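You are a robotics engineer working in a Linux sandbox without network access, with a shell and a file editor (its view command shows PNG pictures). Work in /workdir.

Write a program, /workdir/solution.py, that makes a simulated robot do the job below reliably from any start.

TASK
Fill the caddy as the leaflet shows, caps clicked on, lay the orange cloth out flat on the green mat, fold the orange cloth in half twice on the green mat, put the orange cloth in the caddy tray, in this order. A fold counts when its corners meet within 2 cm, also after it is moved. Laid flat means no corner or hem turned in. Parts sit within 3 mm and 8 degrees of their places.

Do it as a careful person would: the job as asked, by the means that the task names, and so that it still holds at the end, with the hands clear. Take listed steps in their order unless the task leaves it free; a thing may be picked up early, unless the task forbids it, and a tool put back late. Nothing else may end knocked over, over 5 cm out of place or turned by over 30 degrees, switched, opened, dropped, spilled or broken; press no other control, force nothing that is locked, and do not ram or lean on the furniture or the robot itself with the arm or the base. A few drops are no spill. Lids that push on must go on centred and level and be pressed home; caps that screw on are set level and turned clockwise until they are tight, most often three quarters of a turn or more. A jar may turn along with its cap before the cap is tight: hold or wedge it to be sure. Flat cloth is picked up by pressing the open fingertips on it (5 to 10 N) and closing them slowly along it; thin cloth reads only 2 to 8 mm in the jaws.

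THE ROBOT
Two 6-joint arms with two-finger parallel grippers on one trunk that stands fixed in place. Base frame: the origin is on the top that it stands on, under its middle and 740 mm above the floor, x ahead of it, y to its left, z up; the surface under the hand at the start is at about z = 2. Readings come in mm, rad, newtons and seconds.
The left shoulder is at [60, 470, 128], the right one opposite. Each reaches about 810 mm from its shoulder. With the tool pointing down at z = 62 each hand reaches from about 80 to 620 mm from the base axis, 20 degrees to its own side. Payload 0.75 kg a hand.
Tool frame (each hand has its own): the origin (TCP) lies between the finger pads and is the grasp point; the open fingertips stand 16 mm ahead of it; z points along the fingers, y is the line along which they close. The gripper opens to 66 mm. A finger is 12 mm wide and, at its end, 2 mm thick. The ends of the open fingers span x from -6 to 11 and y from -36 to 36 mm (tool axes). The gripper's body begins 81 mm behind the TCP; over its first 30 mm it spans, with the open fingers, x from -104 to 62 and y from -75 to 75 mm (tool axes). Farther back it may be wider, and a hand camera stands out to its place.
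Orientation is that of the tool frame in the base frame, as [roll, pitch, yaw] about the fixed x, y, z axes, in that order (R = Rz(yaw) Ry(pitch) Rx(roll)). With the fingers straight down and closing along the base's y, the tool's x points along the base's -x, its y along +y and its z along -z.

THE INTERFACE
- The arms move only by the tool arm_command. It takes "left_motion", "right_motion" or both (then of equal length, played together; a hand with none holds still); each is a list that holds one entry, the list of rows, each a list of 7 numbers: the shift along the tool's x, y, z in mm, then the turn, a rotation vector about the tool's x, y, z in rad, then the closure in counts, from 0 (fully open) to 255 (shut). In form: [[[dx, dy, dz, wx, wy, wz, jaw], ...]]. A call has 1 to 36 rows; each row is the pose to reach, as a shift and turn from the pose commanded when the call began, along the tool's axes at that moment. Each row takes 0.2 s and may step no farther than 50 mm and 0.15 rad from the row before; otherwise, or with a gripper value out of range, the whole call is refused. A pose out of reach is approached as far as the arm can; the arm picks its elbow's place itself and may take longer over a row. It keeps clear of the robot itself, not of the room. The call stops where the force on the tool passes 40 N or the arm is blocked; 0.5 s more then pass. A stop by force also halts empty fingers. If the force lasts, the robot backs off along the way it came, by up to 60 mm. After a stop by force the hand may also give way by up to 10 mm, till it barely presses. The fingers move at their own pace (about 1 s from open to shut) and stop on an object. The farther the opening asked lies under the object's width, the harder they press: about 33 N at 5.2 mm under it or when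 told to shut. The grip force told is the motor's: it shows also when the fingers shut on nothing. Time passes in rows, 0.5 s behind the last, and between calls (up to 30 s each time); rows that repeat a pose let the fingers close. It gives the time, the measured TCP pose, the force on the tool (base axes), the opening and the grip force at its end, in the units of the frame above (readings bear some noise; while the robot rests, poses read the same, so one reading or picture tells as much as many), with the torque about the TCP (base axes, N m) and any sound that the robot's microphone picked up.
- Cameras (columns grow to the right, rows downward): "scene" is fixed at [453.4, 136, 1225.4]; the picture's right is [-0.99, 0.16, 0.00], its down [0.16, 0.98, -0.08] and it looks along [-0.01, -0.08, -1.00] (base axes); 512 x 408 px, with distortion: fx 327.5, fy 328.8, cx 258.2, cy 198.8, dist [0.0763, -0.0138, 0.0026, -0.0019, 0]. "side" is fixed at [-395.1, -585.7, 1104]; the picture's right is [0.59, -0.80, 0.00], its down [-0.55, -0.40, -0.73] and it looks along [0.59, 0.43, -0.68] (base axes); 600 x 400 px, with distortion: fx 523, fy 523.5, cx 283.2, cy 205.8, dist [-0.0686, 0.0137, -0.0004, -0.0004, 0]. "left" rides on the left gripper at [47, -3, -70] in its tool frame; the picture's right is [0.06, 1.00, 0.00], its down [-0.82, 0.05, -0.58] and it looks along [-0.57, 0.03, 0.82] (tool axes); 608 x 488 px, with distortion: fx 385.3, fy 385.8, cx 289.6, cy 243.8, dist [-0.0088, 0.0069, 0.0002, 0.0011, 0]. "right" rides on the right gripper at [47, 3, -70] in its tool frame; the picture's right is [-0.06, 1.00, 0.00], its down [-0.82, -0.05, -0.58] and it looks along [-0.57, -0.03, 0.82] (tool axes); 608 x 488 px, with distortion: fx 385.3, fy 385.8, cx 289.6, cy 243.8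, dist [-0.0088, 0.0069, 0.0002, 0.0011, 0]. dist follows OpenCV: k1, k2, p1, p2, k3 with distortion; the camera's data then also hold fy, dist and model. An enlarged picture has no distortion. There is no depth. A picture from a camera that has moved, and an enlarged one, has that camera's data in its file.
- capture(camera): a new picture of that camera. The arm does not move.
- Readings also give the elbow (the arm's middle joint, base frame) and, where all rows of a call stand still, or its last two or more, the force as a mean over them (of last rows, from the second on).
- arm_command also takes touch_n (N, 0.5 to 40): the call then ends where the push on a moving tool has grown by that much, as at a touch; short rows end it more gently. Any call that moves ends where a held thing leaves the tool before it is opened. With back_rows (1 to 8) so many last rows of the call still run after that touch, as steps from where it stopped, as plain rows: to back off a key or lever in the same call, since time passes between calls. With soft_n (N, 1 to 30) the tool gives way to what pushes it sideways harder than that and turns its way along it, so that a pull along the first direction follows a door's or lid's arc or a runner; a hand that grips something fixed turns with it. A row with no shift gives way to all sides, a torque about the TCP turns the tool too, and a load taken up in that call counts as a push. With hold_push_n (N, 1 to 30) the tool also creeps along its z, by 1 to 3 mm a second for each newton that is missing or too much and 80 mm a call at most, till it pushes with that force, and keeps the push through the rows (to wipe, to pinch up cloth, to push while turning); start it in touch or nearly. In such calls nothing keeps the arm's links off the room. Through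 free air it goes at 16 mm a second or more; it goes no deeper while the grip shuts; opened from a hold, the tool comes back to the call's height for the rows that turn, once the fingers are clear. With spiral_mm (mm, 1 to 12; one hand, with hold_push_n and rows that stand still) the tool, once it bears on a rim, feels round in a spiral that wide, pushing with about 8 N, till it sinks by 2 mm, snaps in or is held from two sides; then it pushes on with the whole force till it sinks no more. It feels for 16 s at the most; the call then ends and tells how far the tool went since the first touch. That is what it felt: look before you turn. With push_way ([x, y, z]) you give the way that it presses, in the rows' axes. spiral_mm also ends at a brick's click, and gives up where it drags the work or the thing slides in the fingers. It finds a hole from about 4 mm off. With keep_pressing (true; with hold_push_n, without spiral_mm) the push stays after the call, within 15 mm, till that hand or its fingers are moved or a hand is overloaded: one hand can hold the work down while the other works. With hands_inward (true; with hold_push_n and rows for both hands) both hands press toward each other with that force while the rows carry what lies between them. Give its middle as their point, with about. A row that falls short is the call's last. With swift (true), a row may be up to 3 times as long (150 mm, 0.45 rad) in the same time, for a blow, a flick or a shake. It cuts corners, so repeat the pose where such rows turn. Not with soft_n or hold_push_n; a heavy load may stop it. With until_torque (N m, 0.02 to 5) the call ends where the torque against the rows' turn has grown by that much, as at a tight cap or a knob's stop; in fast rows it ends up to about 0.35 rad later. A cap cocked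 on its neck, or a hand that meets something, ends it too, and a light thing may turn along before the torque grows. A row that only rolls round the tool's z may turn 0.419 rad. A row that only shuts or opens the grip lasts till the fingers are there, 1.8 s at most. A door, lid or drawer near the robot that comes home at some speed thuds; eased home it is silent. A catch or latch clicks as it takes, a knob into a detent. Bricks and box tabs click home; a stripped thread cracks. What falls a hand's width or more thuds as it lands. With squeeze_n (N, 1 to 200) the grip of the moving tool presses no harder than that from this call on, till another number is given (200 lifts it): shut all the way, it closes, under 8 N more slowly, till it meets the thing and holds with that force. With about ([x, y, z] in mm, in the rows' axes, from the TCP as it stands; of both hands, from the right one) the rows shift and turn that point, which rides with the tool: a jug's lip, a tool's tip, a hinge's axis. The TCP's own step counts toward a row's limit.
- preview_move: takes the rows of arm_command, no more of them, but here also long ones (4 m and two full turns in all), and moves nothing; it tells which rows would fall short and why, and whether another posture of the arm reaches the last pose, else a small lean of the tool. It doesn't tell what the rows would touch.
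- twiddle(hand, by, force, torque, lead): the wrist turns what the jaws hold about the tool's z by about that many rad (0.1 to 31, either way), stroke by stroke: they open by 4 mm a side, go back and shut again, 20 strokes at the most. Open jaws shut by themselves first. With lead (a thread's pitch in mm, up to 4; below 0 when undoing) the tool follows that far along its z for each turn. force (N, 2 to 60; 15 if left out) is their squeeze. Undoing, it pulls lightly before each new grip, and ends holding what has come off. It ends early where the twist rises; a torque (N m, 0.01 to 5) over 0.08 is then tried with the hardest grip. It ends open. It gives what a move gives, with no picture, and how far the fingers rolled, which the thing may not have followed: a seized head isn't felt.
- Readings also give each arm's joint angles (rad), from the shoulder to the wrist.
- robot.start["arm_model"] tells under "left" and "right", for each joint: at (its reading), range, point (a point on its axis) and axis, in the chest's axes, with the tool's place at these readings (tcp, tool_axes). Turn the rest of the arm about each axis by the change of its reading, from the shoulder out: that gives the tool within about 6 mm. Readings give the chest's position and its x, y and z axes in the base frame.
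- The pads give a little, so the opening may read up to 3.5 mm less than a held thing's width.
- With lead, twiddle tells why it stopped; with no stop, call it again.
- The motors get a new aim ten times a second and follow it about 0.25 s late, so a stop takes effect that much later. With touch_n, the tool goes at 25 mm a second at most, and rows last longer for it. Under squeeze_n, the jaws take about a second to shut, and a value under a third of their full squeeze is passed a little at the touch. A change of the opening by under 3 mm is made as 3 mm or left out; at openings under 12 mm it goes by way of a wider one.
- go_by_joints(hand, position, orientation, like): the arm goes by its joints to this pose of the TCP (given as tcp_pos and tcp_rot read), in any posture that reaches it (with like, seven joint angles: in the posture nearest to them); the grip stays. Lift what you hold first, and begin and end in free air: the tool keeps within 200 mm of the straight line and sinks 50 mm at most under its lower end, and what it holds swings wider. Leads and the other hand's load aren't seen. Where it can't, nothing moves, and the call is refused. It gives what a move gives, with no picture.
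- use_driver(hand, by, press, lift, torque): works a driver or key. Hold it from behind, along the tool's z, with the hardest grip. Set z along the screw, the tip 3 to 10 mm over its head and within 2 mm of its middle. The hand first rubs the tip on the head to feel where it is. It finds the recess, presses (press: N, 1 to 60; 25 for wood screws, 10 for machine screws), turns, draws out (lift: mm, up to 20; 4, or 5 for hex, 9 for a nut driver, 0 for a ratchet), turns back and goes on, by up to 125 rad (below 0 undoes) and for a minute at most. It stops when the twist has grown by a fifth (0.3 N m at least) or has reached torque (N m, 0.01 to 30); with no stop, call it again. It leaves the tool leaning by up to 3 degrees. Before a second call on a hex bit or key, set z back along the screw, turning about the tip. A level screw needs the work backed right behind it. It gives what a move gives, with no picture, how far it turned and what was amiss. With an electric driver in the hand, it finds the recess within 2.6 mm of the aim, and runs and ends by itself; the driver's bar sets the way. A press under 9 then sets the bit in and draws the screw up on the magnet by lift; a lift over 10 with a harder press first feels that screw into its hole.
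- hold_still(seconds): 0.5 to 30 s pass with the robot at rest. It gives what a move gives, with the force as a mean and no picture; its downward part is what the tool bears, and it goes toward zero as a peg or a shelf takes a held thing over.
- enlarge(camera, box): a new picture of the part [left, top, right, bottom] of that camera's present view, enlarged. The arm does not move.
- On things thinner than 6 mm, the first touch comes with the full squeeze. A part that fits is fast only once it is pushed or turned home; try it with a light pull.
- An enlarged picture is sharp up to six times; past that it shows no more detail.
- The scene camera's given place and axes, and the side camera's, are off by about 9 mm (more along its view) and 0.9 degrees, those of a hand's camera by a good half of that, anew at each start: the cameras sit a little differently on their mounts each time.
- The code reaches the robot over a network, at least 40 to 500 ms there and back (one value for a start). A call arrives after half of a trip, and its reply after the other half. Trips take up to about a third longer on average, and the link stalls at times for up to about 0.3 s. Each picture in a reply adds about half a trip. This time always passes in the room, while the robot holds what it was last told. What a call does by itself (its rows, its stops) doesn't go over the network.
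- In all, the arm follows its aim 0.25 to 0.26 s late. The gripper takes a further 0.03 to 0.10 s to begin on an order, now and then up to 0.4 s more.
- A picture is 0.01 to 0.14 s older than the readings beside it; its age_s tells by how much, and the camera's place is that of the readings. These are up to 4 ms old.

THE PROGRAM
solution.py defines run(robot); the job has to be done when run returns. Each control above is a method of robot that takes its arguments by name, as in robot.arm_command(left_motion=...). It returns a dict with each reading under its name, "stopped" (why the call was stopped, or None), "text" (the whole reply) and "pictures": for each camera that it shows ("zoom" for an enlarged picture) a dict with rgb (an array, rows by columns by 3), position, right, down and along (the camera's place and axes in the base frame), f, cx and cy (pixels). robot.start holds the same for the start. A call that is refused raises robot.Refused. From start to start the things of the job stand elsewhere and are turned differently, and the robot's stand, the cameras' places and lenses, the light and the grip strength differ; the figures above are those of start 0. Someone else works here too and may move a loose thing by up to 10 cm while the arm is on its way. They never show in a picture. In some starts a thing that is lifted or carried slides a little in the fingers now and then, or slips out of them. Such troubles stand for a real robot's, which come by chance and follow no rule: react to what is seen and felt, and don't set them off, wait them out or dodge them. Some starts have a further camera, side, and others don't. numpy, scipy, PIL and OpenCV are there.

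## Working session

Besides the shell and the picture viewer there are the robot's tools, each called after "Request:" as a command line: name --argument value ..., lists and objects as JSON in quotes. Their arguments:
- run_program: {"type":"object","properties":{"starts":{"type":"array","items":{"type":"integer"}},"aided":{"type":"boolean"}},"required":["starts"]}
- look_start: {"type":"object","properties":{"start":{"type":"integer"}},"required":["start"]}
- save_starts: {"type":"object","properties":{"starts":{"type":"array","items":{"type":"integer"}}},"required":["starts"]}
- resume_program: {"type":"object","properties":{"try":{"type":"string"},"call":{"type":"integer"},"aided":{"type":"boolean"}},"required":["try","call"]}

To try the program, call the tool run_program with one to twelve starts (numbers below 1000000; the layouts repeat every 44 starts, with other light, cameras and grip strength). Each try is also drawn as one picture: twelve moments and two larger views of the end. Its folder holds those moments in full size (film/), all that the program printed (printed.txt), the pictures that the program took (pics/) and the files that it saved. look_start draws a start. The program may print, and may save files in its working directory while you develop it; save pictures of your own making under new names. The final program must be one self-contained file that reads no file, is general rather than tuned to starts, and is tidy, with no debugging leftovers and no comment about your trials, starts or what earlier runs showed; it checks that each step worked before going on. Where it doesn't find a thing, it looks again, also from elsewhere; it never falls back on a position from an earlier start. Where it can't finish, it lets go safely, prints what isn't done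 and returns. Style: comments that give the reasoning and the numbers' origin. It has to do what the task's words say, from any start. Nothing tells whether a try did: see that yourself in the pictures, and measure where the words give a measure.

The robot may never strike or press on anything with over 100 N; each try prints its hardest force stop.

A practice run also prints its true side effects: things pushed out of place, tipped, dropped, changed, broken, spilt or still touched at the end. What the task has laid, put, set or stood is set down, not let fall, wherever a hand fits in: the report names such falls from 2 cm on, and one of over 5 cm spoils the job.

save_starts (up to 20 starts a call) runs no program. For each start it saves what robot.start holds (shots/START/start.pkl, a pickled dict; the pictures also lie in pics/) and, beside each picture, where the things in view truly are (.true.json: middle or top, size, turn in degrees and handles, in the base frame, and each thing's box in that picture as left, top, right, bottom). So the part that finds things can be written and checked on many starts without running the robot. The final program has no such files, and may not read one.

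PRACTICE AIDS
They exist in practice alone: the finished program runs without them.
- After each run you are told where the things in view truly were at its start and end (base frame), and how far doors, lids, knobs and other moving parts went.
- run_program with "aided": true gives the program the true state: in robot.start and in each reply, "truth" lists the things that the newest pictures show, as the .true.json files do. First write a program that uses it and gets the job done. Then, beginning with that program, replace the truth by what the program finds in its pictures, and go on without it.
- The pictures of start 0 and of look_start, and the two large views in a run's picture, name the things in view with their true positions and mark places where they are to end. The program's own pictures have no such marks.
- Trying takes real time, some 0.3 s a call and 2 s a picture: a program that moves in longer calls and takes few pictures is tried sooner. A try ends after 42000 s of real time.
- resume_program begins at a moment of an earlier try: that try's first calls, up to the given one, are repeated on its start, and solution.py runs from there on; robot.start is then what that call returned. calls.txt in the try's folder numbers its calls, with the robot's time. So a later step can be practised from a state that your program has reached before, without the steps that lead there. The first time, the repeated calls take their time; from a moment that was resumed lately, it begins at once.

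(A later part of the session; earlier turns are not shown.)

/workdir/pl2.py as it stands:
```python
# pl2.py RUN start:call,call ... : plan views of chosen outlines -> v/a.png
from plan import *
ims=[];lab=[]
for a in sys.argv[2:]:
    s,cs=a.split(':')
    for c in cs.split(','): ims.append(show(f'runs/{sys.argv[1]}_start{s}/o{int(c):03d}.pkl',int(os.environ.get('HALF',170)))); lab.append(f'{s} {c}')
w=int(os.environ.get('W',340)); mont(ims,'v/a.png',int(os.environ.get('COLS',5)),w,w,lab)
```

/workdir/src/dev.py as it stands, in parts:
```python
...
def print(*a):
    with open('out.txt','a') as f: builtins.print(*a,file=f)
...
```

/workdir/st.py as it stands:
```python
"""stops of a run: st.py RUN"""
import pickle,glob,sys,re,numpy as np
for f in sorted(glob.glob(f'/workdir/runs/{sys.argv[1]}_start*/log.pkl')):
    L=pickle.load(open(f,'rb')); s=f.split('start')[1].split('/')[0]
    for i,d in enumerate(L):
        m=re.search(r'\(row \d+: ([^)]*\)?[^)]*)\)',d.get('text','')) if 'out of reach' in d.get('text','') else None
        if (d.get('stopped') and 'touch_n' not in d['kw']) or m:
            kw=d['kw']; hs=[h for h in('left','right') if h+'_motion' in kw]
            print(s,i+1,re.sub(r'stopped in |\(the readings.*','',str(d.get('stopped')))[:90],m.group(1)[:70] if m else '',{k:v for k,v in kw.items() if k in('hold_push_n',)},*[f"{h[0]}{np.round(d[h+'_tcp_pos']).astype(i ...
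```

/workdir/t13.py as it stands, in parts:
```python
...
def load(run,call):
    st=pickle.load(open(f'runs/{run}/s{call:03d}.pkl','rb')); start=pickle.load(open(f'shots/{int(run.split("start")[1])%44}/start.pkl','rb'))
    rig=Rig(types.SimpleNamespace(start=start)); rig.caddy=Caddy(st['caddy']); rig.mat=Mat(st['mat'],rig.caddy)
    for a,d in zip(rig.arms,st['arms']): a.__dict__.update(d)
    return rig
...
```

Request:
run_program --starts '[1,2,3,9,10,14,22,23,26,33,35,38]' --aided true

```text
start 1: the program ran to its end; ended at 301 s after 193 calls; force stops 0; side effects: none; picture: runs/054_start1/film.png
truly, at the start (base frame, mm): screen spray middle [573.0, 208.0, 45.0], turned 158.0 degrees; putty pot middle [521.0, 387.0, 22.0], turned 178.0 degrees; red dust brush middle [519.0, 222.0, 39.0], turned -114.0 degrees; yellow swab tube middle [658.0, 302.0, 35.0], turned -37.0 degrees; teal spray cap middle [674.0, 208.0, 13.0], turned -160.0 degrees; purple pot cap middle [593.0, 134.0, 5.0], turned -78.0 degrees; black tube cap middle [538.0, 263.0, 7.0], turned -82.0 degrees; orange cloth middle [294.0, -382.0, 20.0], its own corners [[275.0, -410.0, 1.0], [361.0, -463.0, 1.0], [296.0, -453.0, 14.0], [293.0, -292.0, 1.0]], 20% lying open; green mat top [374.0, -40.0, 2.0], turned -90.0 degrees; caddy tray top [306.0, 280.0, 4.0], turned -90.0 degrees; test charger middle [345.0, 795.0, 19.0], turned -90.0 degrees; yellow mended phone middle [467.0, 755.0, 77.0], turned -90.0 degrees; green mended phone middle [467.0, 675.0, 77.0], turned -90.0 degrees; blue mended phone middle [467.0, 835.0, 77.0], turned -90.0 degrees; charging lead plug middle [324.0, 602.0, 4.0], turned 0.0 degrees; charging lead plug middle [282.0, 602.0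, 4.0], turned 0.0 degrees
truly, at the end (base frame, mm): screen spray middle [573.0, 208.0, 45.0], turned 158.0 degrees; putty pot middle [521.0, 387.0, 22.0], turned 178.0 degrees; red dust brush middle [519.0, 222.0, 39.0], turned -114.0 degrees; yellow swab tube middle [658.0, 302.0, 35.0], turned -37.0 degrees; teal spray cap middle [674.0, 208.0, 13.0], turned -160.0 degrees; purple pot cap middle [593.0, 134.0, 5.0], turned -78.0 degrees; black tube cap middle [538.0, 263.0, 7.0], turned -82.0 degrees; orange cloth middle [313.0, 289.0, 8.0], its own corners [[274.0, 208.0, 6.0], [281.0, 200.0, 6.0], [280.0, 200.0, 5.0], [276.0, 210.0, 10.0]], 26% lying open; green mat top [374.0, -40.0, 2.0], turned -90.0 degrees; caddy tray top [305.0, 281.0, 4.0], turned -90.0 degrees; white charging lead middle [225.0, 494.0, 2.0]; white charging lead middle [303.0, 494.0, 2.0]; care caddy middle [336.0, 281.0, 12.0], turned -90.0 degrees; charging lead plug middle [204.0, 602.0, 4.0], turned 0.0 degrees; white charging lead middle [381.0, 494.0, 2.0]; charging lead plug middle [246.0, 602.0, 4.0], turned 0.0 degrees

start 2: the program ran to its end; ended at 346 s after 200 calls; force stops 0; side effects: none; picture: runs/054_start2/film.png
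truly, at the start (base frame, mm): screen spray middle [657.0, 304.0, 45.0], turned -129.0 degrees; putty pot middle [499.0, 484.0, 22.0], turned -152.0 degrees; red dust brush middle [663.0, 216.0, 39.0], turned -74.0 degrees; yellow swab tube middle [504.0, 308.0, 35.0], turned -109.0 degrees; teal spray cap middle [672.0, 74.0, 13.0], turned -77.0 degrees; purple pot cap middle [609.0, 366.0, 5.0], turned -14.0 degrees; black tube cap middle [547.0, 377.0, 7.0], turned -16.0 degrees; orange cloth middle [294.0, -376.0, 21.0], its own corners [[261.0, -414.0, 1.0], [331.0, -473.0, 1.0], [273.0, -443.0, 45.0], [328.0, -278.0, 1.0]], 22% lying open; green mat top [374.0, -40.0, 2.0], turned -90.0 degrees; caddy tray top [306.0, 280.0, 4.0], turned -90.0 degrees; yellow mended phone middle [467.0, 755.0, 77.0], turned -90.0 degrees; green mended phone middle [467.0, 675.0, 77.0], turned -90.0 degrees; test charger middle [345.0, 795.0, 19.0], turned -90.0 degrees; blue mended phone middle [467.0, 835.0, 77.0], turned -90.0 degrees; black mended phone middle [467.0, 595.0, 77.0], turned -90.0 degrees; charging lead plug middle [324.0, 602.0, 4.0], turned 0.0 degrees
truly, at the end (base frame, mm): screen spray middle [657.0, 304.0, 45.0], turned -129.0 degrees; putty pot middle [499.0, 484.0, 22.0], turned -152.0 degrees; red dust brush middle [663.0, 216.0, 39.0], turned -74.0 degrees; yellow swab tube middle [504.0, 308.0, 35.0], turned -109.0 degrees; teal spray cap middle [672.0, 74.0, 13.0], turned -77.0 degrees; purple pot cap middle [609.0, 366.0, 5.0], turned -14.0 degrees; black tube cap middle [547.0, 377.0, 7.0], turned -16.0 degrees; orange cloth middle [349.0, -62.0, 3.0], its own corners [[483.0, 78.0, 3.0], [493.0, -195.0, 3.0], [221.0, -199.0, 3.0],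 [209.0, 69.0, 3.0]], 98% lying open; green mat top [374.0, -40.0, 2.0], turned -90.0 degrees; caddy tray top [306.0, 280.0, 4.0], turned -90.0 degrees; care caddy middle [337.0, 280.0, 12.0], turned -90.0 degrees

start 3: the program ran to its end; ended at 364 s after 210 calls; force stops 0; side effects: none; picture: runs/054_start3/film.png
truly, at the start (base frame, mm): screen spray middle [657.0, 239.0, 45.0], turned -93.0 degrees; putty pot middle [585.0, 358.0, 22.0], turned 84.0 degrees; red dust brush middle [504.0, 371.0, 39.0], turned -60.0 degrees; yellow swab tube middle [523.0, 313.0, 35.0], turned -42.0 degrees; teal spray cap middle [686.0, 397.0, 13.0], turned -120.0 degrees; purple pot cap middle [633.0, 92.0, 5.0], turned -174.0 degrees; black tube cap middle [713.0, 249.0, 7.0], turned 69.0 degrees; orange cloth middle [344.0, -389.0, 18.0], its own corners [[312.0, -400.0, 1.0], [357.0, -495.0, 4.0], [304.0, -448.0, 12.0], [396.0, -293.0, 1.0]], 24% lying open; green mat top [374.0, -40.0, 2.0], turned -90.0 degrees; caddy tray top [306.0, 280.0, 4.0], turned -90.0 degrees; test charger middle [345.0, 795.0, 19.0], turned -90.0 degrees; yellow mended phone middle [467.0, 755.0, 77.0], turned -90.0 degrees; blue mended phone middle [467.0, 835.0, 77.0], turned -90.0 degrees; green mended phone middle [467.0, 675.0, 77.0], turned -90.0 degrees; charging lead plug middle [282.0, 602.0, 4.0], turned 0.0 degrees; charging lead plug middle [324.0, 602.0, 4.0], turned 0.0 degrees
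truly, at the end (base frame, mm): screen spray middle [657.0, 239.0, 45.0], turned -93.0 degrees; putty pot middle [585.0, 358.0, 22.0], turned 84.0 degrees; red dust brush middle [504.0, 371.0, 39.0], turned -60.0 degrees; yellow swab tube middle [523.0, 313.0, 35.0], turned -42.0 degrees; teal spray cap middle [686.0, 397.0, 13.0], turned -120.0 degrees; purple pot cap middle [633.0, 92.0, 5.0], turned -174.0 degrees; black tube cap middle [713.0, 249.0, 7.0], turned 69.0 degrees; orange cloth middle [314.0, 283.0, 8.0], its own corners [[276.0, 198.0, 7.0], [274.0, 202.0, 7.0], [276.0, 200.0, 5.0], [273.0, 204.0, 20.0]], 25% lying open; green mat top [374.0, -40.0, 2.0], turned -90.0 degrees; caddy tray top [306.0, 281.0, 4.0], turned -90.0 degrees; white charging lead middle [225.0, 494.0, 2.0]; white charging lead middle [303.0, 494.0, 2.0]; care caddy middle [337.0, 281.0, 12.0], turned -90.0 degrees; charging lead plug middle [204.0, 602.0, 4.0], turned 0.0 degrees; white charging lead middle [381.0, 494.0, 2.0]; charging lead plug middle [246.0, 602.0, 4.0], turned 0.0 degrees

start 9: the program ran to its end; ended at 349 s after 240 calls; force stops 0; side effects: none; picture: runs/054_start9/film.png
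truly, at the start (base frame, mm): screen spray middle [560.0, 211.0, 45.0], turned -65.0 degrees; putty pot middle [559.0, 459.0, 22.0], turned -73.0 degrees; red dust brush middle [542.0, 346.0, 39.0], turned -116.0 degrees; yellow swab tube middle [657.0, 203.0, 35.0], turned 74.0 degrees; teal spray cap middle [474.0, 450.0, 13.0], turned -63.0 degrees; purple pot cap middle [633.0, 7.0, 5.0], turned -84.0 degrees; black tube cap middle [635.0, 327.0, 7.0], turned 54.0 degrees; orange cloth middle [354.0, -392.0, 23.0], its own corners [[329.0, -436.0, 1.0], [405.0, -491.0, 1.0], [346.0, -469.0, 20.0], [328.0, -303.0, 1.0]], 21% lying open; green mat top [374.0, -40.0, 2.0], turned -90.0 degrees; caddy tray top [306.0, 280.0, 4.0], turned -90.0 degrees; test charger middle [345.0, 795.0, 19.0], turned -90.0 degrees; yellow mended phone middle [467.0, 755.0, 77.0], turned -90.0 degrees; green mended phone middle [467.0, 675.0, 77.0], turned -90.0 degrees; blue mended phone middle [467.0, 835.0, 77.0], turned -90.0 degrees; charging lead plug middle [282.0, 602.0, 4.0], turned 0.0 degrees; charging lead plug middle [246.0, 602.0, 4.0], turned 0.0 degrees
truly, at the end (base frame, mm): screen spray middle [560.0, 211.0, 45.0], turned -65.0 degrees; putty pot middle [559.0, 459.0, 22.0], turned -73.0 degrees; red dust brush middle [542.0, 346.0, 39.0], turned -116.0 degrees; yellow swab tube middle [657.0, 203.0, 35.0], turned 74.0 degrees; teal spray cap middle [474.0, 450.0, 13.0], turned -63.0 degrees; purple pot cap middle [633.0, 7.0, 5.0], turned -84.0 degrees; black tube cap middle [635.0, 327.0, 7.0], turned 54.0 degrees; orange cloth middle [231.0, -335.0, 13.0], its own corners [[250.0, -294.0, 19.0], [240.0, -334.0, 12.0], [191.0, -247.0, 1.0], [267.0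, -229.0, 3.0]], 25% lying open; green mat top [374.0, -40.0, 2.0], turned -90.0 degrees; caddy tray top [306.0, 280.0, 4.0], turned -90.0 degrees; care caddy middle [337.0, 280.0, 12.0], turned -90.0 degrees

start 10: the program ran to its end; ended at 407 s after 255 calls; force stops 0; side effects: none; picture: runs/054_start10/film.png
truly, at the start (base frame, mm): screen spray middle [661.0, 253.0, 45.0], turned -46.0 degrees; putty pot middle [625.0, -15.0, 22.0], turned 48.0 degrees; red dust brush middle [581.0, 103.0, 39.0], turned -122.0 degrees; yellow swab tube middle [577.0, 416.0, 35.0], turned 78.0 degrees; teal spray cap middle [543.0, 273.0, 13.0], turned -173.0 degrees; purple pot cap middle [538.0, 167.0, 5.0], turned 30.0 degrees; black tube cap middle [475.0, 413.0, 7.0], turned -12.0 degrees; orange cloth middle [324.0, -454.0, 23.0], its own corners [[289.0, -455.0, 1.0], [329.0, -543.0, 1.0], [270.0, -472.0, 40.0], [378.0, -355.0, 2.0]], 19% lying open; green mat top [374.0, -90.0, 2.0], turned -90.0 degrees; caddy tray top [306.0, 230.0, 4.0], turned -90.0 degrees; test charger middle [345.0, 745.0, 19.0], turned -90.0 degrees; yellow mended phone middle [467.0, 705.0, 77.0], turned -90.0 degrees; blue mended phone middle [467.0, 785.0, 77.0], turned -90.0 degrees; green mended phone middle [467.0, 625.0, 77.0], turned -90.0 degrees; white mended phone middle [467.0, 865.0, 77.0], turned -90.0 degrees; black mended phone middle [467.0, 545.0, 77.0], turned -90.0 degrees
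truly, at the end (base frame, mm): screen spray middle [661.0, 253.0, 45.0], turned -46.0 degrees; putty pot middle [625.0, -15.0, 22.0], turned 48.0 degrees; red dust brush middle [581.0, 103.0, 39.0], turned -122.0 degrees; yellow swab tube middle [577.0, 416.0, 35.0], turned 78.0 degrees; teal spray cap middle [543.0, 273.0, 13.0], turned -173.0 degrees; purple pot cap middle [538.0, 167.0, 5.0], turned 30.0 degrees; black tube cap middle [475.0, 413.0, 7.0], turned -12.0 degrees; orange cloth middle [319.0, 240.0, 8.0], its own corners [[293.0, 151.0, 11.0], [283.0, 152.0, 10.0], [280.0, 154.0, 5.0], [307.0, 170.0, 12.0]], 25% lying open; green mat top [374.0, -90.0, 2.0], turned -90.0 degrees; caddy tray top [306.0, 230.0, 4.0], turned -90.0 degrees; white charging lead middle [225.0, 444.0, 2.0]; white charging lead middle [303.0, 444.0, 2.0]; care caddy middle [337.0, 230.0, 12.0], turned -90.0 degrees; charging lead plug middle [204.0, 552.0, 4.0], turned 0.0 degrees; charging lead plug middle [246.0, 552.0, 4.0], turned 0.0 degrees; white charging lead middle [381.0, 444.0, 2.0]

start 14: the program ran to its end; ended at 344 s after 200 calls; force stops 0; side effects: none; picture: runs/054_start14/film.png
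truly, at the start (base frame, mm): screen spray middle [506.0, 259.0, 45.0], turned -78.0 degrees; putty pot middle [670.0, 296.0, 22.0], turned 136.0 degrees; red dust brush middle [524.0, 202.0, 39.0], turned -87.0 degrees; yellow swab tube middle [524.0, 508.0, 35.0], turned 11.0 degrees; teal spray cap middle [695.0, 86.0, 13.0], turned -30.0 degrees; purple pot cap middle [565.0, 392.0, 5.0], turned 52.0 degrees; black tube cap middle [594.0, 86.0, 7.0], turned 19.0 degrees; orange cloth middle [421.0, -372.0, 23.0], its own corners [[379.0, -409.0, 1.0], [418.0, -478.0, 1.0], [376.0, -410.0, 45.0], [470.0, -321.0, 1.0]], 19% lying open; green mat top [374.0, -40.0, 2.0], turned -90.0 degrees; caddy tray top [306.0, 280.0, 4.0], turned -90.0 degrees; yellow mended phone middle [467.0, 755.0, 77.0], turned -90.0 degrees; green mended phone middle [467.0, 675.0, 77.0], turned -90.0 degrees; test charger middle [345.0, 795.0, 19.0], turned -90.0 degrees; blue mended phone middle [467.0, 835.0, 77.0], turned -90.0 degrees; black mended phone middle [467.0, 595.0, 77.0], turned -90.0 degrees; charging lead plug middle [324.0, 602.0, 4.0], turned 0.0 degrees
truly, at the end (base frame, mm): screen spray middle [506.0, 259.0, 45.0], turned -78.0 degrees; putty pot middle [670.0, 296.0, 22.0], turned 136.0 degrees; red dust brush middle [524.0, 202.0, 39.0], turned -87.0 degrees; yellow swab tube middle [524.0, 508.0, 35.0], turned 11.0 degrees; teal spray cap middle [695.0, 86.0, 13.0], turned -30.0 degrees; purple pot cap middle [565.0, 392.0, 5.0], turned 52.0 degrees; black tube cap middle [594.0, 86.0, 7.0], turned 19.0 degrees; orange cloth middle [311.0, 285.0, 8.0], its own corners [[281.0, 195.0, 5.0], [278.0, 198.0, 5.0], [281.0, 197.0, 5.0], [267.0, 215.0,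 20.0]], 26% lying open; green mat top [374.0, -40.0, 2.0], turned -90.0 degrees; caddy tray top [306.0, 281.0, 4.0], turned -90.0 degrees; white charging lead middle [225.0, 494.0, 2.0]; white charging lead middle [303.0, 494.0, 2.0]; care caddy middle [337.0, 281.0, 12.0], turned -90.0 degrees; charging lead plug middle [204.0, 602.0, 4.0], turned 0.0 degrees; white charging lead middle [381.0, 494.0, 2.0]; charging lead plug middle [246.0, 602.0, 4.0], turned 0.0 degrees

start 22: the program ran to its end; ended at 415 s after 250 calls; force stops 0; side effects: none; picture: runs/054_start22/film.png
truly, at the start (base frame, mm): screen spray middle [578.0, 436.0, 45.0], turned 147.0 degrees; putty pot middle [495.0, 419.0, 22.0], turned -105.0 degrees; red dust brush middle [691.0, 193.0, 39.0], turned -90.0 degrees; yellow swab tube middle [664.0, 59.0, 35.0], turned 82.0 degrees; teal spray cap middle [680.0, 261.0, 13.0], turned -9.0 degrees; purple pot cap middle [534.0, 332.0, 5.0], turned -100.0 degrees; black tube cap middle [606.0, 118.0, 7.0], turned -120.0 degrees; orange cloth middle [316.0, -370.0, 20.0], its own corners [[283.0, -399.0, 1.0], [365.0, -457.0, 1.0], [299.0, -436.0, 21.0], [313.0, -280.0, 1.0]], 20% lying open; green mat top [374.0, -40.0, 2.0], turned -90.0 degrees; caddy tray top [306.0, 280.0, 4.0], turned -90.0 degrees; test charger middle [345.0, 795.0, 19.0], turned -90.0 degrees; yellow mended phone middle [467.0, 755.0, 77.0], turned -90.0 degrees; green mended phone middle [467.0, 675.0, 77.0], turned -90.0 degrees; blue mended phone middle [467.0, 835.0, 77.0], turned -90.0 degrees; charging lead plug middle [324.0, 602.0, 4.0], turned 0.0 degrees; charging lead plug middle [282.0, 602.0, 4.0], turned 0.0 degrees
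truly, at the end (base frame, mm): screen spray middle [578.0, 436.0, 45.0], turned 147.0 degrees; putty pot middle [495.0, 419.0, 22.0], turned -105.0 degrees; red dust brush middle [691.0, 193.0, 39.0], turned -90.0 degrees; yellow swab tube middle [664.0, 59.0, 35.0], turned 82.0 degrees; teal spray cap middle [680.0, 261.0, 13.0], turned -9.0 degrees; purple pot cap middle [534.0, 332.0, 5.0], turned -100.0 degrees; black tube cap middle [606.0, 118.0, 7.0], turned -120.0 degrees; orange cloth middle [316.0, 288.0, 7.0], its own corners [[291.0, 202.0, 8.0], [282.0, 200.0, 6.0], [282.0, 202.0, 5.0], [285.0, 204.0, 11.0]], 26% lying open; green mat top [374.0, -40.0, 2.0], turned -90.0 degrees; caddy tray top [306.0, 280.0, 4.0], turned -90.0 degrees; white charging lead middle [225.0, 494.0, 2.0]; white charging lead middle [303.0, 494.0, 2.0]; care caddy middle [337.0, 280.0, 12.0], turned -90.0 degrees; charging lead plug middle [204.0, 602.0, 4.0], turned 0.0 degrees; white charging lead middle [381.0, 494.0, 2.0]; charging lead plug middle [246.0, 602.0, 4.0], turned 0.0 degrees

start 23: the program ran to its end; ended at 344 s after 246 calls; force stops 0; side effects: none; picture: runs/054_start23/film.png
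truly, at the start (base frame, mm): screen spray middle [544.0, 489.0, 45.0], turned -111.0 degrees; putty pot middle [690.0, 401.0, 22.0], turned 133.0 degrees; red dust brush middle [511.0, 373.0, 39.0], turned -84.0 degrees; yellow swab tube middle [607.0, -20.0, 35.0], turned -70.0 degrees; teal spray cap middle [603.0, 351.0, 13.0], turned -90.0 degrees; purple pot cap middle [588.0, 234.0, 5.0], turned 157.0 degrees; black tube cap middle [511.0, 289.0, 7.0], turned -73.0 degrees; orange cloth middle [412.0, -379.0, 21.0], its own corners [[368.0, -400.0, 1.0], [432.0, -487.0, 1.0], [381.0, -441.0, 26.0], [449.0, -312.0, 1.0]], 20% lying open; green mat top [374.0, -40.0, 2.0], turned -90.0 degrees; caddy tray top [306.0, 280.0, 4.0], turned -90.0 degrees; test charger middle [345.0, 795.0, 19.0], turned -90.0 degrees; yellow mended phone middle [467.0, 755.0, 77.0], turned -90.0 degrees; blue mended phone middle [467.0, 835.0, 77.0], turned -90.0 degrees; green mended phone middle [467.0, 675.0, 77.0], turned -90.0 degrees; charging lead plug middle [282.0, 602.0, 4.0], turned 0.0 degrees; charging lead plug middle [246.0, 602.0, 4.0], turned 0.0 degrees
truly, at the end (base frame, mm): screen spray middle [544.0, 489.0, 45.0], turned -111.0 degrees; putty pot middle [690.0, 401.0, 22.0], turned 133.0 degrees; red dust brush middle [511.0, 373.0, 39.0], turned -84.0 degrees; yellow swab tube middle [607.0, -20.0, 35.0], turned -70.0 degrees; teal spray cap middle [603.0, 351.0, 13.0], turned -90.0 degrees; purple pot cap middle [588.0, 234.0, 5.0], turned 157.0 degrees; black tube cap middle [511.0, 289.0, 7.0], turned -73.0 degrees; orange cloth middle [316.0, -54.0, 4.0], its own corners [[449.0, -197.0, 5.0], [446.0, 66.0, 10.0], [185.0, 88.0, 1.0], [184.0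, -187.0, 1.0]], 96% lying open; green mat top [374.0, -40.0, 2.0], turned -90.0 degrees; caddy tray top [306.0, 280.0, 4.0], turned -90.0 degrees; care caddy middle [337.0, 280.0, 12.0], turned -90.0 degrees

start 26: the program ran to its end; ended at 373 s after 201 calls; force stops 0; side effects: none; picture: runs/054_start26/film.png
truly, at the start (base frame, mm): screen spray middle [660.0, 297.0, 45.0], turned 61.0 degrees; putty pot middle [688.0, 61.0, 22.0], turned -71.0 degrees; red dust brush middle [600.0, 271.0, 39.0], turned -101.0 degrees; yellow swab tube middle [629.0, 79.0, 35.0], turned 121.0 degrees; teal spray cap middle [524.0, 273.0, 13.0], turned -169.0 degrees; purple pot cap middle [522.0, 198.0, 5.0], turned 103.0 degrees; black tube cap middle [626.0, 201.0, 7.0], turned -59.0 degrees; orange cloth middle [350.0, -439.0, 21.0], its own corners [[340.0, -459.0, 1.0], [418.0, -509.0, 17.0], [354.0, -506.0, 21.0], [366.0, -367.0, 5.0]], 20% lying open; green mat top [374.0, -90.0, 2.0], turned -90.0 degrees; caddy tray top [306.0, 230.0, 4.0], turned -90.0 degrees; yellow mended phone middle [467.0, 705.0, 77.0], turned -90.0 degrees; blue mended phone middle [467.0, 785.0, 77.0], turned -90.0 degrees; test charger middle [345.0, 745.0, 19.0], turned -90.0 degrees; green mended phone middle [467.0, 625.0, 77.0], turned -90.0 degrees; white mended phone middle [467.0, 865.0, 77.0], turned -90.0 degrees; black mended phone middle [467.0, 545.0, 77.0], turned -90.0 degrees
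truly, at the end (base frame, mm): screen spray middle [660.0, 297.0, 45.0], turned 61.0 degrees; putty pot middle [688.0, 61.0, 22.0], turned -71.0 degrees; red dust brush middle [600.0, 271.0, 39.0], turned -101.0 degrees; yellow swab tube middle [629.0, 79.0, 35.0], turned 121.0 degrees; teal spray cap middle [524.0, 273.0, 13.0], turned -169.0 degrees; purple pot cap middle [522.0, 198.0, 5.0], turned 103.0 degrees; black tube cap middle [626.0, 201.0, 7.0], turned -59.0 degrees; orange cloth middle [206.0, -303.0, 15.0], its own corners [[242.0, -409.0, 24.0], [191.0, -268.0, 4.0], [213.0, -201.0, 13.0], [296.0, -262.0, 3.0]], 27% lying open; green mat top [374.0, -90.0, 2.0], turned -90.0 degrees; caddy tray top [306.0, 230.0, 4.0], turned -90.0 degrees; caddy leaflet middle [646.0, -335.0, 133.0], turned -90.0 degrees

start 33: the program ran to its end; ended at 246 s after 162 calls; force stops 1, the hardest at 40 N; side effects: none; picture: runs/054_start33/film.png
truly, at the start (base frame, mm): screen spray middle [662.0, 202.0, 45.0], turned -75.0 degrees; putty pot middle [614.0, 20.0, 22.0], turned 114.0 degrees; red dust brush middle [595.0, 236.0, 39.0], turned -57.0 degrees; yellow swab tube middle [582.0, 329.0, 35.0], turned -79.0 degrees; teal spray cap middle [538.0, 298.0, 13.0], turned -145.0 degrees; purple pot cap middle [594.0, 176.0, 5.0], turned 117.0 degrees; black tube cap middle [510.0, 179.0, 7.0], turned -174.0 degrees; orange cloth middle [391.0, -422.0, 23.0], its own corners [[361.0, -463.0, 1.0], [447.0, -511.0, 1.0], [380.0, -492.0, 32.0], [401.0, -375.0, 1.0]], 19% lying open; green mat top [374.0, -90.0, 2.0], turned -90.0 degrees; caddy tray top [306.0, 230.0, 4.0], turned -90.0 degrees; test charger middle [345.0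, 745.0, 19.0], turned -90.0 degrees; yellow mended phone middle [467.0, 705.0, 77.0], turned -90.0 degrees; blue mended phone middle [467.0, 785.0, 77.0], turned -90.0 degrees; green mended phone middle [467.0, 625.0, 77.0], turned -90.0 degrees; white mended phone middle [467.0, 865.0, 77.0], turned -90.0 degrees; charging lead plug middle [324.0, 552.0, 4.0], turned 0.0 degrees
truly, at the end (base frame, mm): screen spray middle [662.0, 202.0, 45.0], turned -75.0 degrees; putty pot middle [614.0, 20.0, 22.0], turned 114.0 degrees; red dust brush middle [595.0, 236.0, 39.0], turned -57.0 degrees; yellow swab tube middle [582.0, 329.0, 35.0], turned -79.0 degrees; teal spray cap middle [538.0, 298.0, 13.0], turned -145.0 degrees; purple pot cap middle [594.0, 176.0, 5.0], turned 117.0 degrees; black tube cap middle [510.0, 179.0, 7.0], turned -174.0 degrees; orange cloth middle [404.0, -55.0, 9.0], its own corners [[379.0, -69.0, 20.0], [473.0, -157.0, 9.0], [480.0, -158.0, 3.0], [323.0, -48.0, 3.0]], 28% lying open; green mat top [374.0, -90.0, 2.0], turned -90.0 degrees; caddy tray top [306.0, 230.0, 4.0], turned -90.0 degrees; white charging lead middle [303.0, 444.0, 2.0]; white charging lead middle [381.0, 444.0, 2.0]; white charging lead middle [225.0, 444.0, 2.0]; black mended phone middle [467.0, 545.0, 77.0], turned -90.0 degrees; charging lead plug middle [324.0, 552.0, 4.0], turned 0.0 degrees; charging lead plug middle [282.0, 552.0, 4.0], turned 0.0 degrees

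start 35: the program ran to its end; ended at 354 s after 235 calls; force stops 0; side effects: none; picture: runs/054_start35/film.png
truly, at the start (base frame, mm): screen spray middle [451.0, 414.0, 45.0], turned 34.0 degrees; putty pot middle [571.0, 286.0, 22.0], turned 131.0 degrees; red dust brush middle [499.0, 149.0, 39.0], turned -86.0 degrees; yellow swab tube middle [643.0, 376.0, 35.0], turned 136.0 degrees; teal spray cap middle [540.0, 384.0, 13.0], turned 49.0 degrees; purple pot cap middle [562.0, 190.0, 5.0], turned -5.0 degrees; black tube cap middle [576.0, 131.0, 7.0], turned 7.0 degrees; orange cloth middle [304.0, -434.0, 22.0], its own corners [[253.0, -460.0, 1.0], [313.0, -541.0, 1.0], [268.0, -475.0, 41.0], [351.0, -341.0, 1.0]], 21% lying open; green mat top [374.0, -90.0, 2.0], turned -90.0 degrees; caddy tray top [306.0, 230.0, 4.0], turned -90.0 degrees; yellow mended phone middle [467.0, 705.0, 77.0], turned -90.0 degrees; test charger middle [345.0, 745.0, 19.0], turned -90.0 degrees; blue mended phone middle [467.0, 785.0, 77.0], turned -90.0 degrees; green mended phone middle [467.0, 625.0, 77.0], turned -90.0 degrees; white mended phone middle [467.0, 865.0, 77.0], turned -90.0 degrees; black mended phone middle [467.0, 545.0, 77.0], turned -90.0 degrees
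truly, at the end (base frame, mm): screen spray middle [451.0, 414.0, 45.0], turned 34.0 degrees; putty pot middle [571.0, 286.0, 22.0], turned 131.0 degrees; red dust brush middle [499.0, 149.0, 39.0], turned -86.0 degrees; yellow swab tube middle [643.0, 376.0, 35.0], turned 136.0 degrees; teal spray cap middle [540.0, 384.0, 13.0], turned 49.0 degrees; purple pot cap middle [562.0, 190.0, 5.0], turned -5.0 degrees; black tube cap middle [576.0, 131.0, 7.0], turned 7.0 degrees; orange cloth middle [286.0, -55.0, 8.0], its own corners [[201.0, 84.0, 4.0], [364.0, 35.0, 3.0], [434.0, -175.0, 3.0], [180.0, -179.0, 1.0]], 67% lying open; green mat top [374.0, -90.0, 2.0], turned -90.0 degrees; caddy tray top [306.0, 230.0, 4.0], turned -90.0 degrees; care caddy middle [337.0, 230.0, 12.0], turned -90.0 degrees

start 38: the program ran to its end; ended at 334 s after 207 calls; force stops 0; side effects: none; picture: runs/054_start38/film.png
truly, at the start (base frame, mm): screen spray middle [619.0, 83.0, 45.0], turned -108.0 degrees; putty pot middle [523.0, 134.0, 22.0], turned 31.0 degrees; red dust brush middle [509.0, 207.0, 39.0], turned -100.0 degrees; yellow swab tube middle [463.0, 348.0, 35.0], turned 18.0 degrees; teal spray cap middle [685.0, 154.0, 13.0], turned -50.0 degrees; purple pot cap middle [696.0, 227.0, 5.0], turned -83.0 degrees; black tube cap middle [686.0, 109.0, 7.0], turned 69.0 degrees; orange cloth middle [315.0, -457.0, 21.0], its own corners [[271.0, -486.0, 1.0], [320.0, -558.0, 1.0], [276.0, -512.0, 46.0], [389.0, -376.0, 4.0]], 20% lying open; green mat top [374.0, -140.0, 2.0], turned -90.0 degrees; caddy tray top [306.0, 180.0, 4.0], turned -90.0 degrees; yellow mended phone middle [467.0, 655.0, 77.0], turned -90.0 degrees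; blue mended phone middle [467.0, 735.0, 77.0], turned -90.0 degrees; test charger middle [345.0, 695.0, 19.0], turned -90.0 degrees; green mended phone middle [467.0, 575.0, 77.0], turned -90.0 degrees; white mended phone middle [467.0, 815.0, 77.0], turned -90.0 degrees; black mended phone middle [467.0, 495.0, 77.0], turned -90.0 degrees
truly, at the end (base frame, mm): screen spray middle [619.0, 83.0, 45.0], turned -108.0 degrees; putty pot middle [523.0, 134.0, 22.0], turned 31.0 degrees; red dust brush middle [509.0, 207.0, 39.0], turned -100.0 degrees; yellow swab tube middle [463.0, 348.0, 35.0], turned 18.0 degrees; teal spray cap middle [685.0, 154.0, 13.0], turned -50.0 degrees; purple pot cap middle [696.0, 227.0, 5.0], turned -83.0 degrees; black tube cap middle [686.0, 109.0, 7.0], turned 69.0 degrees; orange cloth middle [318.0, 192.0, 8.0], its own corners [[287.0, 105.0, 5.0], [289.0, 106.0, 8.0], [289.0, 104.0, 10.0], [287.0, 107.0, 11.0]], 25% lying open; green mat top [374.0, -140.0, 2.0], turned -90.0 degrees; caddy tray top [306.0, 180.0, 4.0], turned -90.0 degrees; white charging lead middle [225.0, 394.0, 2.0]; white charging lead middle [303.0, 394.0, 2.0]; care caddy middle [337.0, 180.0, 12.0], turned -90.0 degrees; charging lead plug middle [204.0, 502.0, 4.0], turned 0.0 degrees; white charging lead middle [381.0, 394.0, 2.0]; charging lead plug middle [246.0, 502.0, 4.0], turned 0.0 degrees
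```

```bash
cd /workdir; python3 kl.py 054 all | sed 's/ fill [0-9.]* hidden [0-9]*//g; s/SMOOTH/S/g' | fold -w 230 | head -40; python3 st.py 054 | cut -c1-200 | head
```

```text
1  #38[0.18/0.2] trailc1:3. far1.0/266Tc3:3.t341/226 apex0.5c0:9.t237/201 #98[0.94/0.95] S #114[0.96/0.98] S #129[0.98/0.99] FLAT. box [281. 146.] box [137. 140.] box [150. 137.] END
2  #38[0.18/0.22] trailc1:2. !a hand has no room there #66[0.29/0.33] trailc1:3. far1.1/253Tc3:4.t334/210 apex1.0c2:8.t252/241 #126[0.42/0.47] trailc1:11. far0.7/326Tc3:4.t343/285 apex0.6c2:7.t225/208 #184[0.95/0.96] S #200[0.97/0
.98] S
3  #38[0.22/0.24] trailc1:2. far0.9/282Tc3:6.t336/240 apex0.4c0:3.t231/209 #93[0.95/0.96] S #109[0.96/0.98] S #126[0.97/0.98] S #142[0.98/0.99] FLAT. box [280. 146.] box [140. 138.] box [151. 132.] END
9  #38[0.17/0.21] trailc1:4. far1.4/309Tc3:8.t340/271 apex0.5c2:2.t245/226 #99[0.38/0.4] trailc2:4x. !a hand has no room there #137[0.27/0.29] trailc2:3. !a hand has no room there #167[0.24/0.27] trailc1:124. !a hand has no room t
here #197[0.26/0.25] trailc1:124 !the cloth is not where it was #217[0.26/0.25] trailc1:113 !the cloth is not where it was #240[0.23/0.25] trailc1:78
10  #38[0.17/0.19] trailc3:59. !a move was stopped: stopped in r #67[0.17/0.19] trailc1:43. far0.7/270Tc3:3.t323/241 apex1.4c0:7xx.t235/191 #146[0.87/0.89] P(c3:3 c0:6).t249/242 #172[0.90/0.92] S #188[0.98/0.97] FLAT. box [287. 14
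5.] box [144. 139.] box [159. 134.] END
14  #38[0.16/0.19] trailc1:5x. far0.8/306Tc3:4.t339/267 apex0.4c0:6.t228/213 #101[0.95/0.96] S #117[0.97/0.97] S #135[0.98/0.98] FLAT. box [281. 146.] box [139. 137.] box [151. 138.] END
22  #38[0.16/0.2] trailc1:2. !a hand has no room there #67[0.37/0.39] trailc1:40. far2.2/280Tc3:12x.t308/221 apex0.3c0:3.t225/211 #137[0.92/0.94] S #153[0.95/0.96] S #171[0.96/0.98] S #187[0.98/0.99] FLAT. box [283. 147.] box [135
. 140.] box [149. 134.] END
23  #38[0.17/0.2] trailc1:5. far0.8/291Tc3:4.t346/262 apex1.7c0:17.t212/185 #97[0.88/0.89] trailc0:5. far1.0/347Sc2:9.t351/307 apex1.5c3:4.t242/217 #154[0.87/0.89] S #170[0.97/0.97] S #188[0.97/0.98] S #204[0.98/0.99] S #221[0.98/
0.99] P(c2:2 c3:4).t254/248 #246[0.95/0.96] S
26  #38[0.19/0.2] trailc1:28. !a hand has no room there #69[0.33/0.35] trailc1:3. far1.0/256Tc3:2x !a hand has no room there #109[0.40/0.38] trailc1:42 !the cloth is not where it was #129[0.40/0.38] trailc1:46. far1.4/231Tc3:2x !t
he cloth is not where it was #169[0.34/0.34] trailc0:35. !a hand has no room there #201[0.27/0.27] trailc0:56
33  #38[0.15/0.19] trailc1:3x. far1.4/301Tc3:11.t343/260 apex1.8c0:15.t221/214 #105[0.94/0.96] S #121[0.97/0.98] FLAT. box [282. 145.] !a move was stopped: stopped in r
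35  #38[0.16/0.21] trailc1:4. !a hand has no room there #68[0.40/0.43] trailc2:4. !a hand has no room there #100[0.31/0.34] trailc2:3. far4.5/232Tc1:71.t234/205 apex2.3c1:22 !a hand has no room there #137[0.24/0.26] trailc2:4. far
8.3/234Tc0:46. !a move was stopped: stopped in r #175[0.26/0.3] trailc2:23. far4.5/269Tc0:36.t313/231 apex1.1c3:2.t214/190 #235[0.62/0.67] trailc2:4
38  #38[0.18/0.2] trailc1:6. far1.2/313Tc3:6.t336/279 apex0.2c0:2.t241/228 #95[0.94/0.96] S #112[0.97/0.98] S #128[0.97/0.98] S #144[0.98/0.99] FLAT. box [283. 146.] box [138. 143.] box [146. 134.] END
10 48 row 5 (right hand): the held thing left the tool; the commanded pose is now the measured o  {} r[337,-340,125]F[1,1,0]n23
2 74 None the arm would meet the robot's body; short by 2.0 mm and 0.0 rad {'hold_push_n': 6} r[217,-405,19]F[6,2,6]n6
33 150 row 3 (right hand): the force on the tool passed its limit at 40 N   {} r[194,-89,35]F[0,0,0]n3
35 162 row 1 (right hand): the held thing left the tool; the commanded pose is now the measured o  {} r[155,-219,322]F[0,0,-1]n1
```

```bash
cd /workdir; ls runs/054_start9/o*.pkl runs/054_start2/o*.pkl runs/054_start35/o*.pkl| sed 's/.*start//' | tr '\n' ' '; python3 kl.py 054 2,9 'far|taut|laid|apex|shut' | cut -c1-150 | head -26
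```

```text
2/o038.pkl 2/o066.pkl 2/o078.pkl 2/o103.pkl 2/o126.pkl 2/o138.pkl 2/o159.pkl 2/o184.pkl 2/o200.pkl 35/o038.pkl 35/o068.pkl 35/o100.pkl 35/o110.pkl 35/o129.pkl 35/o137.pkl 35/o149.pkl 35/o175.pkl 35/o187.pkl 35/o209.pkl 35/o235.pkl 9/o038.pkl 9/o049.pkl 9/o071.pkl 9/o099.pkl 9/o137.pkl 9/o167.pkl 9/o197.pkl 9/o217.pkl 9/o240.pkl 2 
  #44 shut [66.0, 2.8] [[244,-409,7],[313,-460,1],[278,-448,10],[319,-282,1]] 0.1938.0
  #74 shut [66.0, 16.0] [[245,-371,1],[231,-466,4],[311,-227,3],[229,-179,5]] 0.3349.0
  #78 far 1.1/253T c3:4/0.78 [66.0, 2.4] [[245,-361,1],[230,-462,8],[291,-270,1],[225,-159,4]] 0.4239.0
  #85 shut [1.4, 2.4] [[245,-361,1],[229,-461,6],[292,-272,1],[224,-172,8]] 0.438.0
  #95 taut 334 from 210 asked 349 F24 [1.4, 2.2] [[105,-135,188],[158,-333,271],[114,-154,157],[158,57,304]] 0.23315.0
  #97 laid [1.4, 2.0] [[300,-131,12],[438,-327,1],[272,-165,9],[430,54,24]] 0.4136.0
  #103 apex 1.0 c2:8/0.85 [1.4, 66.0] [[283,-106,6],[437,-303,1],[270,-152,9],[437,59,24]] 0.4432.0
  #110 shut [1.4, 1.9] [[288,-111,6],[435,-301,1],[297,-173,2],[437,61,13]] 0.4227.0
  #113 taut 252 from 241 asked 273 F8 [1.4, 1.9] [[517,-182,305],[570,-208,79],[546,-226,292],[546,52,288]] 0.17313.0
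  #115 laid [1.4, 1.8] [[183,-175,26],[425,-209,12],[199,-222,20],[198,54,20]] 0.4335.0
  #134 shut [66.0, 5.8] [[168,-169,3],[391,-203,7],[165,-214,1],[206,52,3]] 0.4437.0
  #138 far 0.7/326T c3:4/0.96 [66.0, 1.8] [[222,-204,3],[233,-444,20],[179,-207,13],[358,-112,3]] 0.4237.0
  #146 shut [5.8, 1.8] [[222,-204,3],[232,-445,20],[179,-207,13],[344,-129,2]] 0.4137.0
  #151 taut 343 from 285 asked 347 F4 [2.0, 1.8] [[76,-124,211],[165,-328,305],[93,-132,187],[149,54,288]] 0.31327.0
  #153 laid [2.0, 1.8] [[289,-125,12],[424,-322,12],[262,-135,7],[401,54,10]] 0.4252.0
  #159 apex 0.6 c2:7/0.97 [2.0, 66.0] [[282,-103,13],[453,-281,2],[253,-121,7],[404,56,11]] 0.4829.0
  #168 shut [2.0, 1.9] [[285,-104,27],[453,-281,2],[281,-143,2],[405,55,3]] 0.4730.0
  #171 taut 225 from 208 asked 238 F11 [2.2, 1.9] [[544,56,114],[575,-199,73],[547,-201,294],[548,42,282]] 0.15313.0
  #173 laid [2.2, 1.9] [[448,50,3],[433,-223,3],[200,-202,23],[192,46,11]] 0.8937.0
9 
  #45 shut [66.0, 1.9] [[327,-435,1],[394,-475,11],[331,-470,1],[327,-306,1]] 0.254.0
  #49 far 1.4/309T c3:8/0.54 [66.0, 1.9] [[236,-237,3],[215,-392,1],[284,-187,18],[125,-120,9]] 0.540.0
  #57 shut [1.9, 1.9] [[236,-236,3],[215,-393,1],[282,-186,17],[108,-154,7]] 0.4837.0
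  #63 taut 340 from 271 asked 348 F23 [1.9, 1.9] [[81,-129,195],[152,-290,269],[184,-139,136],[155,64,302]] 0.37314.0
  #65 laid [1.9, 1.9] [[272,-131,16],[405,-295,1],[258,-139,3],[409,62,22]] 0.435.0
```

```bash
cd /workdir; W=300 COLS=5 HALF=230 python3 pl2.py 054 2:103,126 9:71,99,137,167,197,217 35:68,100,110,137 26:69,109,129 2>&1 | tail -3
```

```text
(no output)
```

View /workdir/v/a.png

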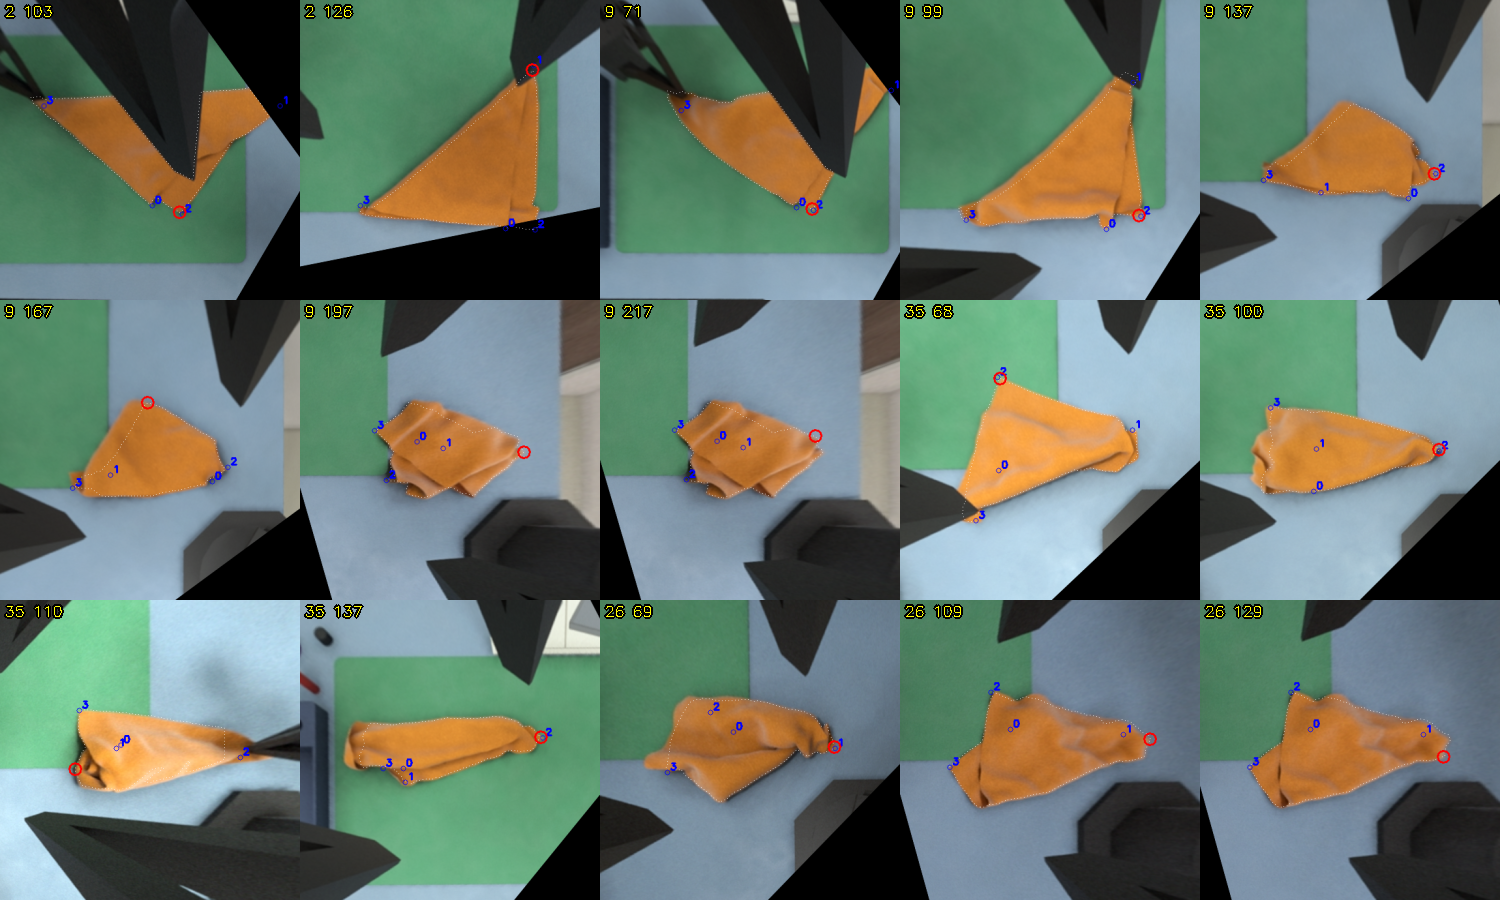

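```bash
cd /workdir; grep -A14 "|flat" runs/054_start33/out.txt | cut -c1-250 | head -30; python3 - <<'EOF'
import pickle,numpy as np
L=pickle.load(open('/workdir/runs/054_start33/log.pkl','rb'))
for n in range(140,151):
    d=L[n-1]
    if d['call']=='arm_command': print(n,[k[0] for k in d['kw'] if 'motion' in k],np.round(d['right_tcp_pos']),np.round(d['right_wrist_force']),d['right_width'],np.round(d['left_tcp_pos']),np.round(d['left_wrist_force']),np.round(d['right_joint angles'],2),d['stopped'])
EOF
```

```text
K #121 t=170 w=700 |flat | [65.9, 65.5] |[[209, -193, 5], [482, -194, 8], [479, 79, 3], [205, 80, 10]] 0.98 10.0
K #134 t=193 w=767 |pinch | [1.7, 1.8] |[[209, -179, 4], [482, -178, 8], [480, 67, 3], [205, 63, 11]] 0.87 16.0
K #138 t=200 w=816 |hang | [1.8, 1.7] |[[206, -279, 38], [476, -283, 34], [480, -276, 29], [207, -268, 29]] 0.14 166.0
K #139 t=204 w=843 |laid | [1.7, 1.7] |[[208, -159, 11], [478, -157, 9], [482, -157, 3], [204, -162, 3]] 0.48 28.0
  #145 sight right n=137 share=1.00 tip moved [ 0.7  0.3 -0. ] rot 0.20
K #145 t=213 w=899 |box [282. 145.] fill 0.946 hidden 84 | [1.7, 65.7] |[[208, -158, 11], [478, -157, 9], [481, -157, 3], [204, -160, 3]] 0.49 25.0
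K #147 t=216 w=915 |lifted [[483.0, -16.0], [480.0, -127.0], [205.0, -147.0]] [237,-51,,66] [,246,-201,,293] | [1.7, 65.7] |[[206, -148, 6], [477, -157, 9], [480, -157, 3], [203, -148, 3]] 0.45 76.0
K #149 t=222 w=949 |before [238,-52,,69] [208,-86,,35] | [1.7, 65.7] |[[206, -147, 6], [477, -157, 9], [480, -157, 3], [203, -147, 3]] 0.45 79.0
     #150 TEXT stopped in row 3 (right hand): the force on the tool passed its limit at 40 N (the readings are from after the stop); the commanded pose is now the measured one
K #150 t=224 w=957 |setback a move was stopped: stopped in row 3 (right hand): the force on the tool passed its limit at 40 N (the readings are from after the stop); the commanded pose is now the measured one | [1.7, 65.7] |[[206, -147, 6], [477, -15
Traceback (most recent call last):
  File "solution.py", line 2607, in dev_run
    try: job(rig)
         ~~~^^^^^
  File "solution.py", line 2681, in job
140 ['r'] [465. -21.  33.] [ -9. -12.  -1.] 29.7 [224. -27.  34.] [ 2. -8. -2.] [ 0.83  1.03  0.    0.54  0.02  1.49 -2.27] None
141 ['r'] [464. -24. 139.] [10. 11.  2.] 29.7 [224. -27.  35.] [ 3. -7. -2.] [ 0.83  0.76  0.    0.73  0.01  1.39 -2.26] None
143 ['r'] [ 339. -110.  257.] [6. 8. 3.] 65.7 [224. -27.  35.] [ 1. -6. -2.] [ 0.9   0.27  0.    1.12  0.02  1.63 -0.88] None
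144 ['r'] [ 250. -193.  309.] [5. 3. 4.] 65.7 [224. -27.  35.] [ 2. -5. -2.] [ 0.96 -0.06  0.    1.37  0.02  1.81  0.05] None
146 ['l'] [ 250. -193.  309.] [5. 4. 3.] 65.7 [244. -42.  87.] [-0. -0. -4.] [ 0.96 -0.06  0.    1.37  0.02  1.81  0.05] None
148 ['r'] [ 180. -209.  100.] [ 0.  4. -2.] 65.7 [244. -43.  89.] [-1. -1. -4.] [ 1.7  -0.29  0.    2.73 -1.52  0.86  1.01] None
149 ['r'] [193. -99.  35.] [-1. -5.  2.] 65.7 [245. -43.  90.] [ 0. -1. -4.] [ 1.6   0.25  0.    2.39 -1.77  0.82  1.27] None
150 ['r'] [194. -89.  35.] [-0.  0.  0.] 65.7 [245. -44.  91.] [ 1. -3.  0.] [ 1.57  0.26  0.    2.39 -1.86  0.78  1.3 ] stopped in row 3 (right hand): the force on the tool passed its limit at 40 N (the readings are from after the stop); the commanded pose is now the measured one
```

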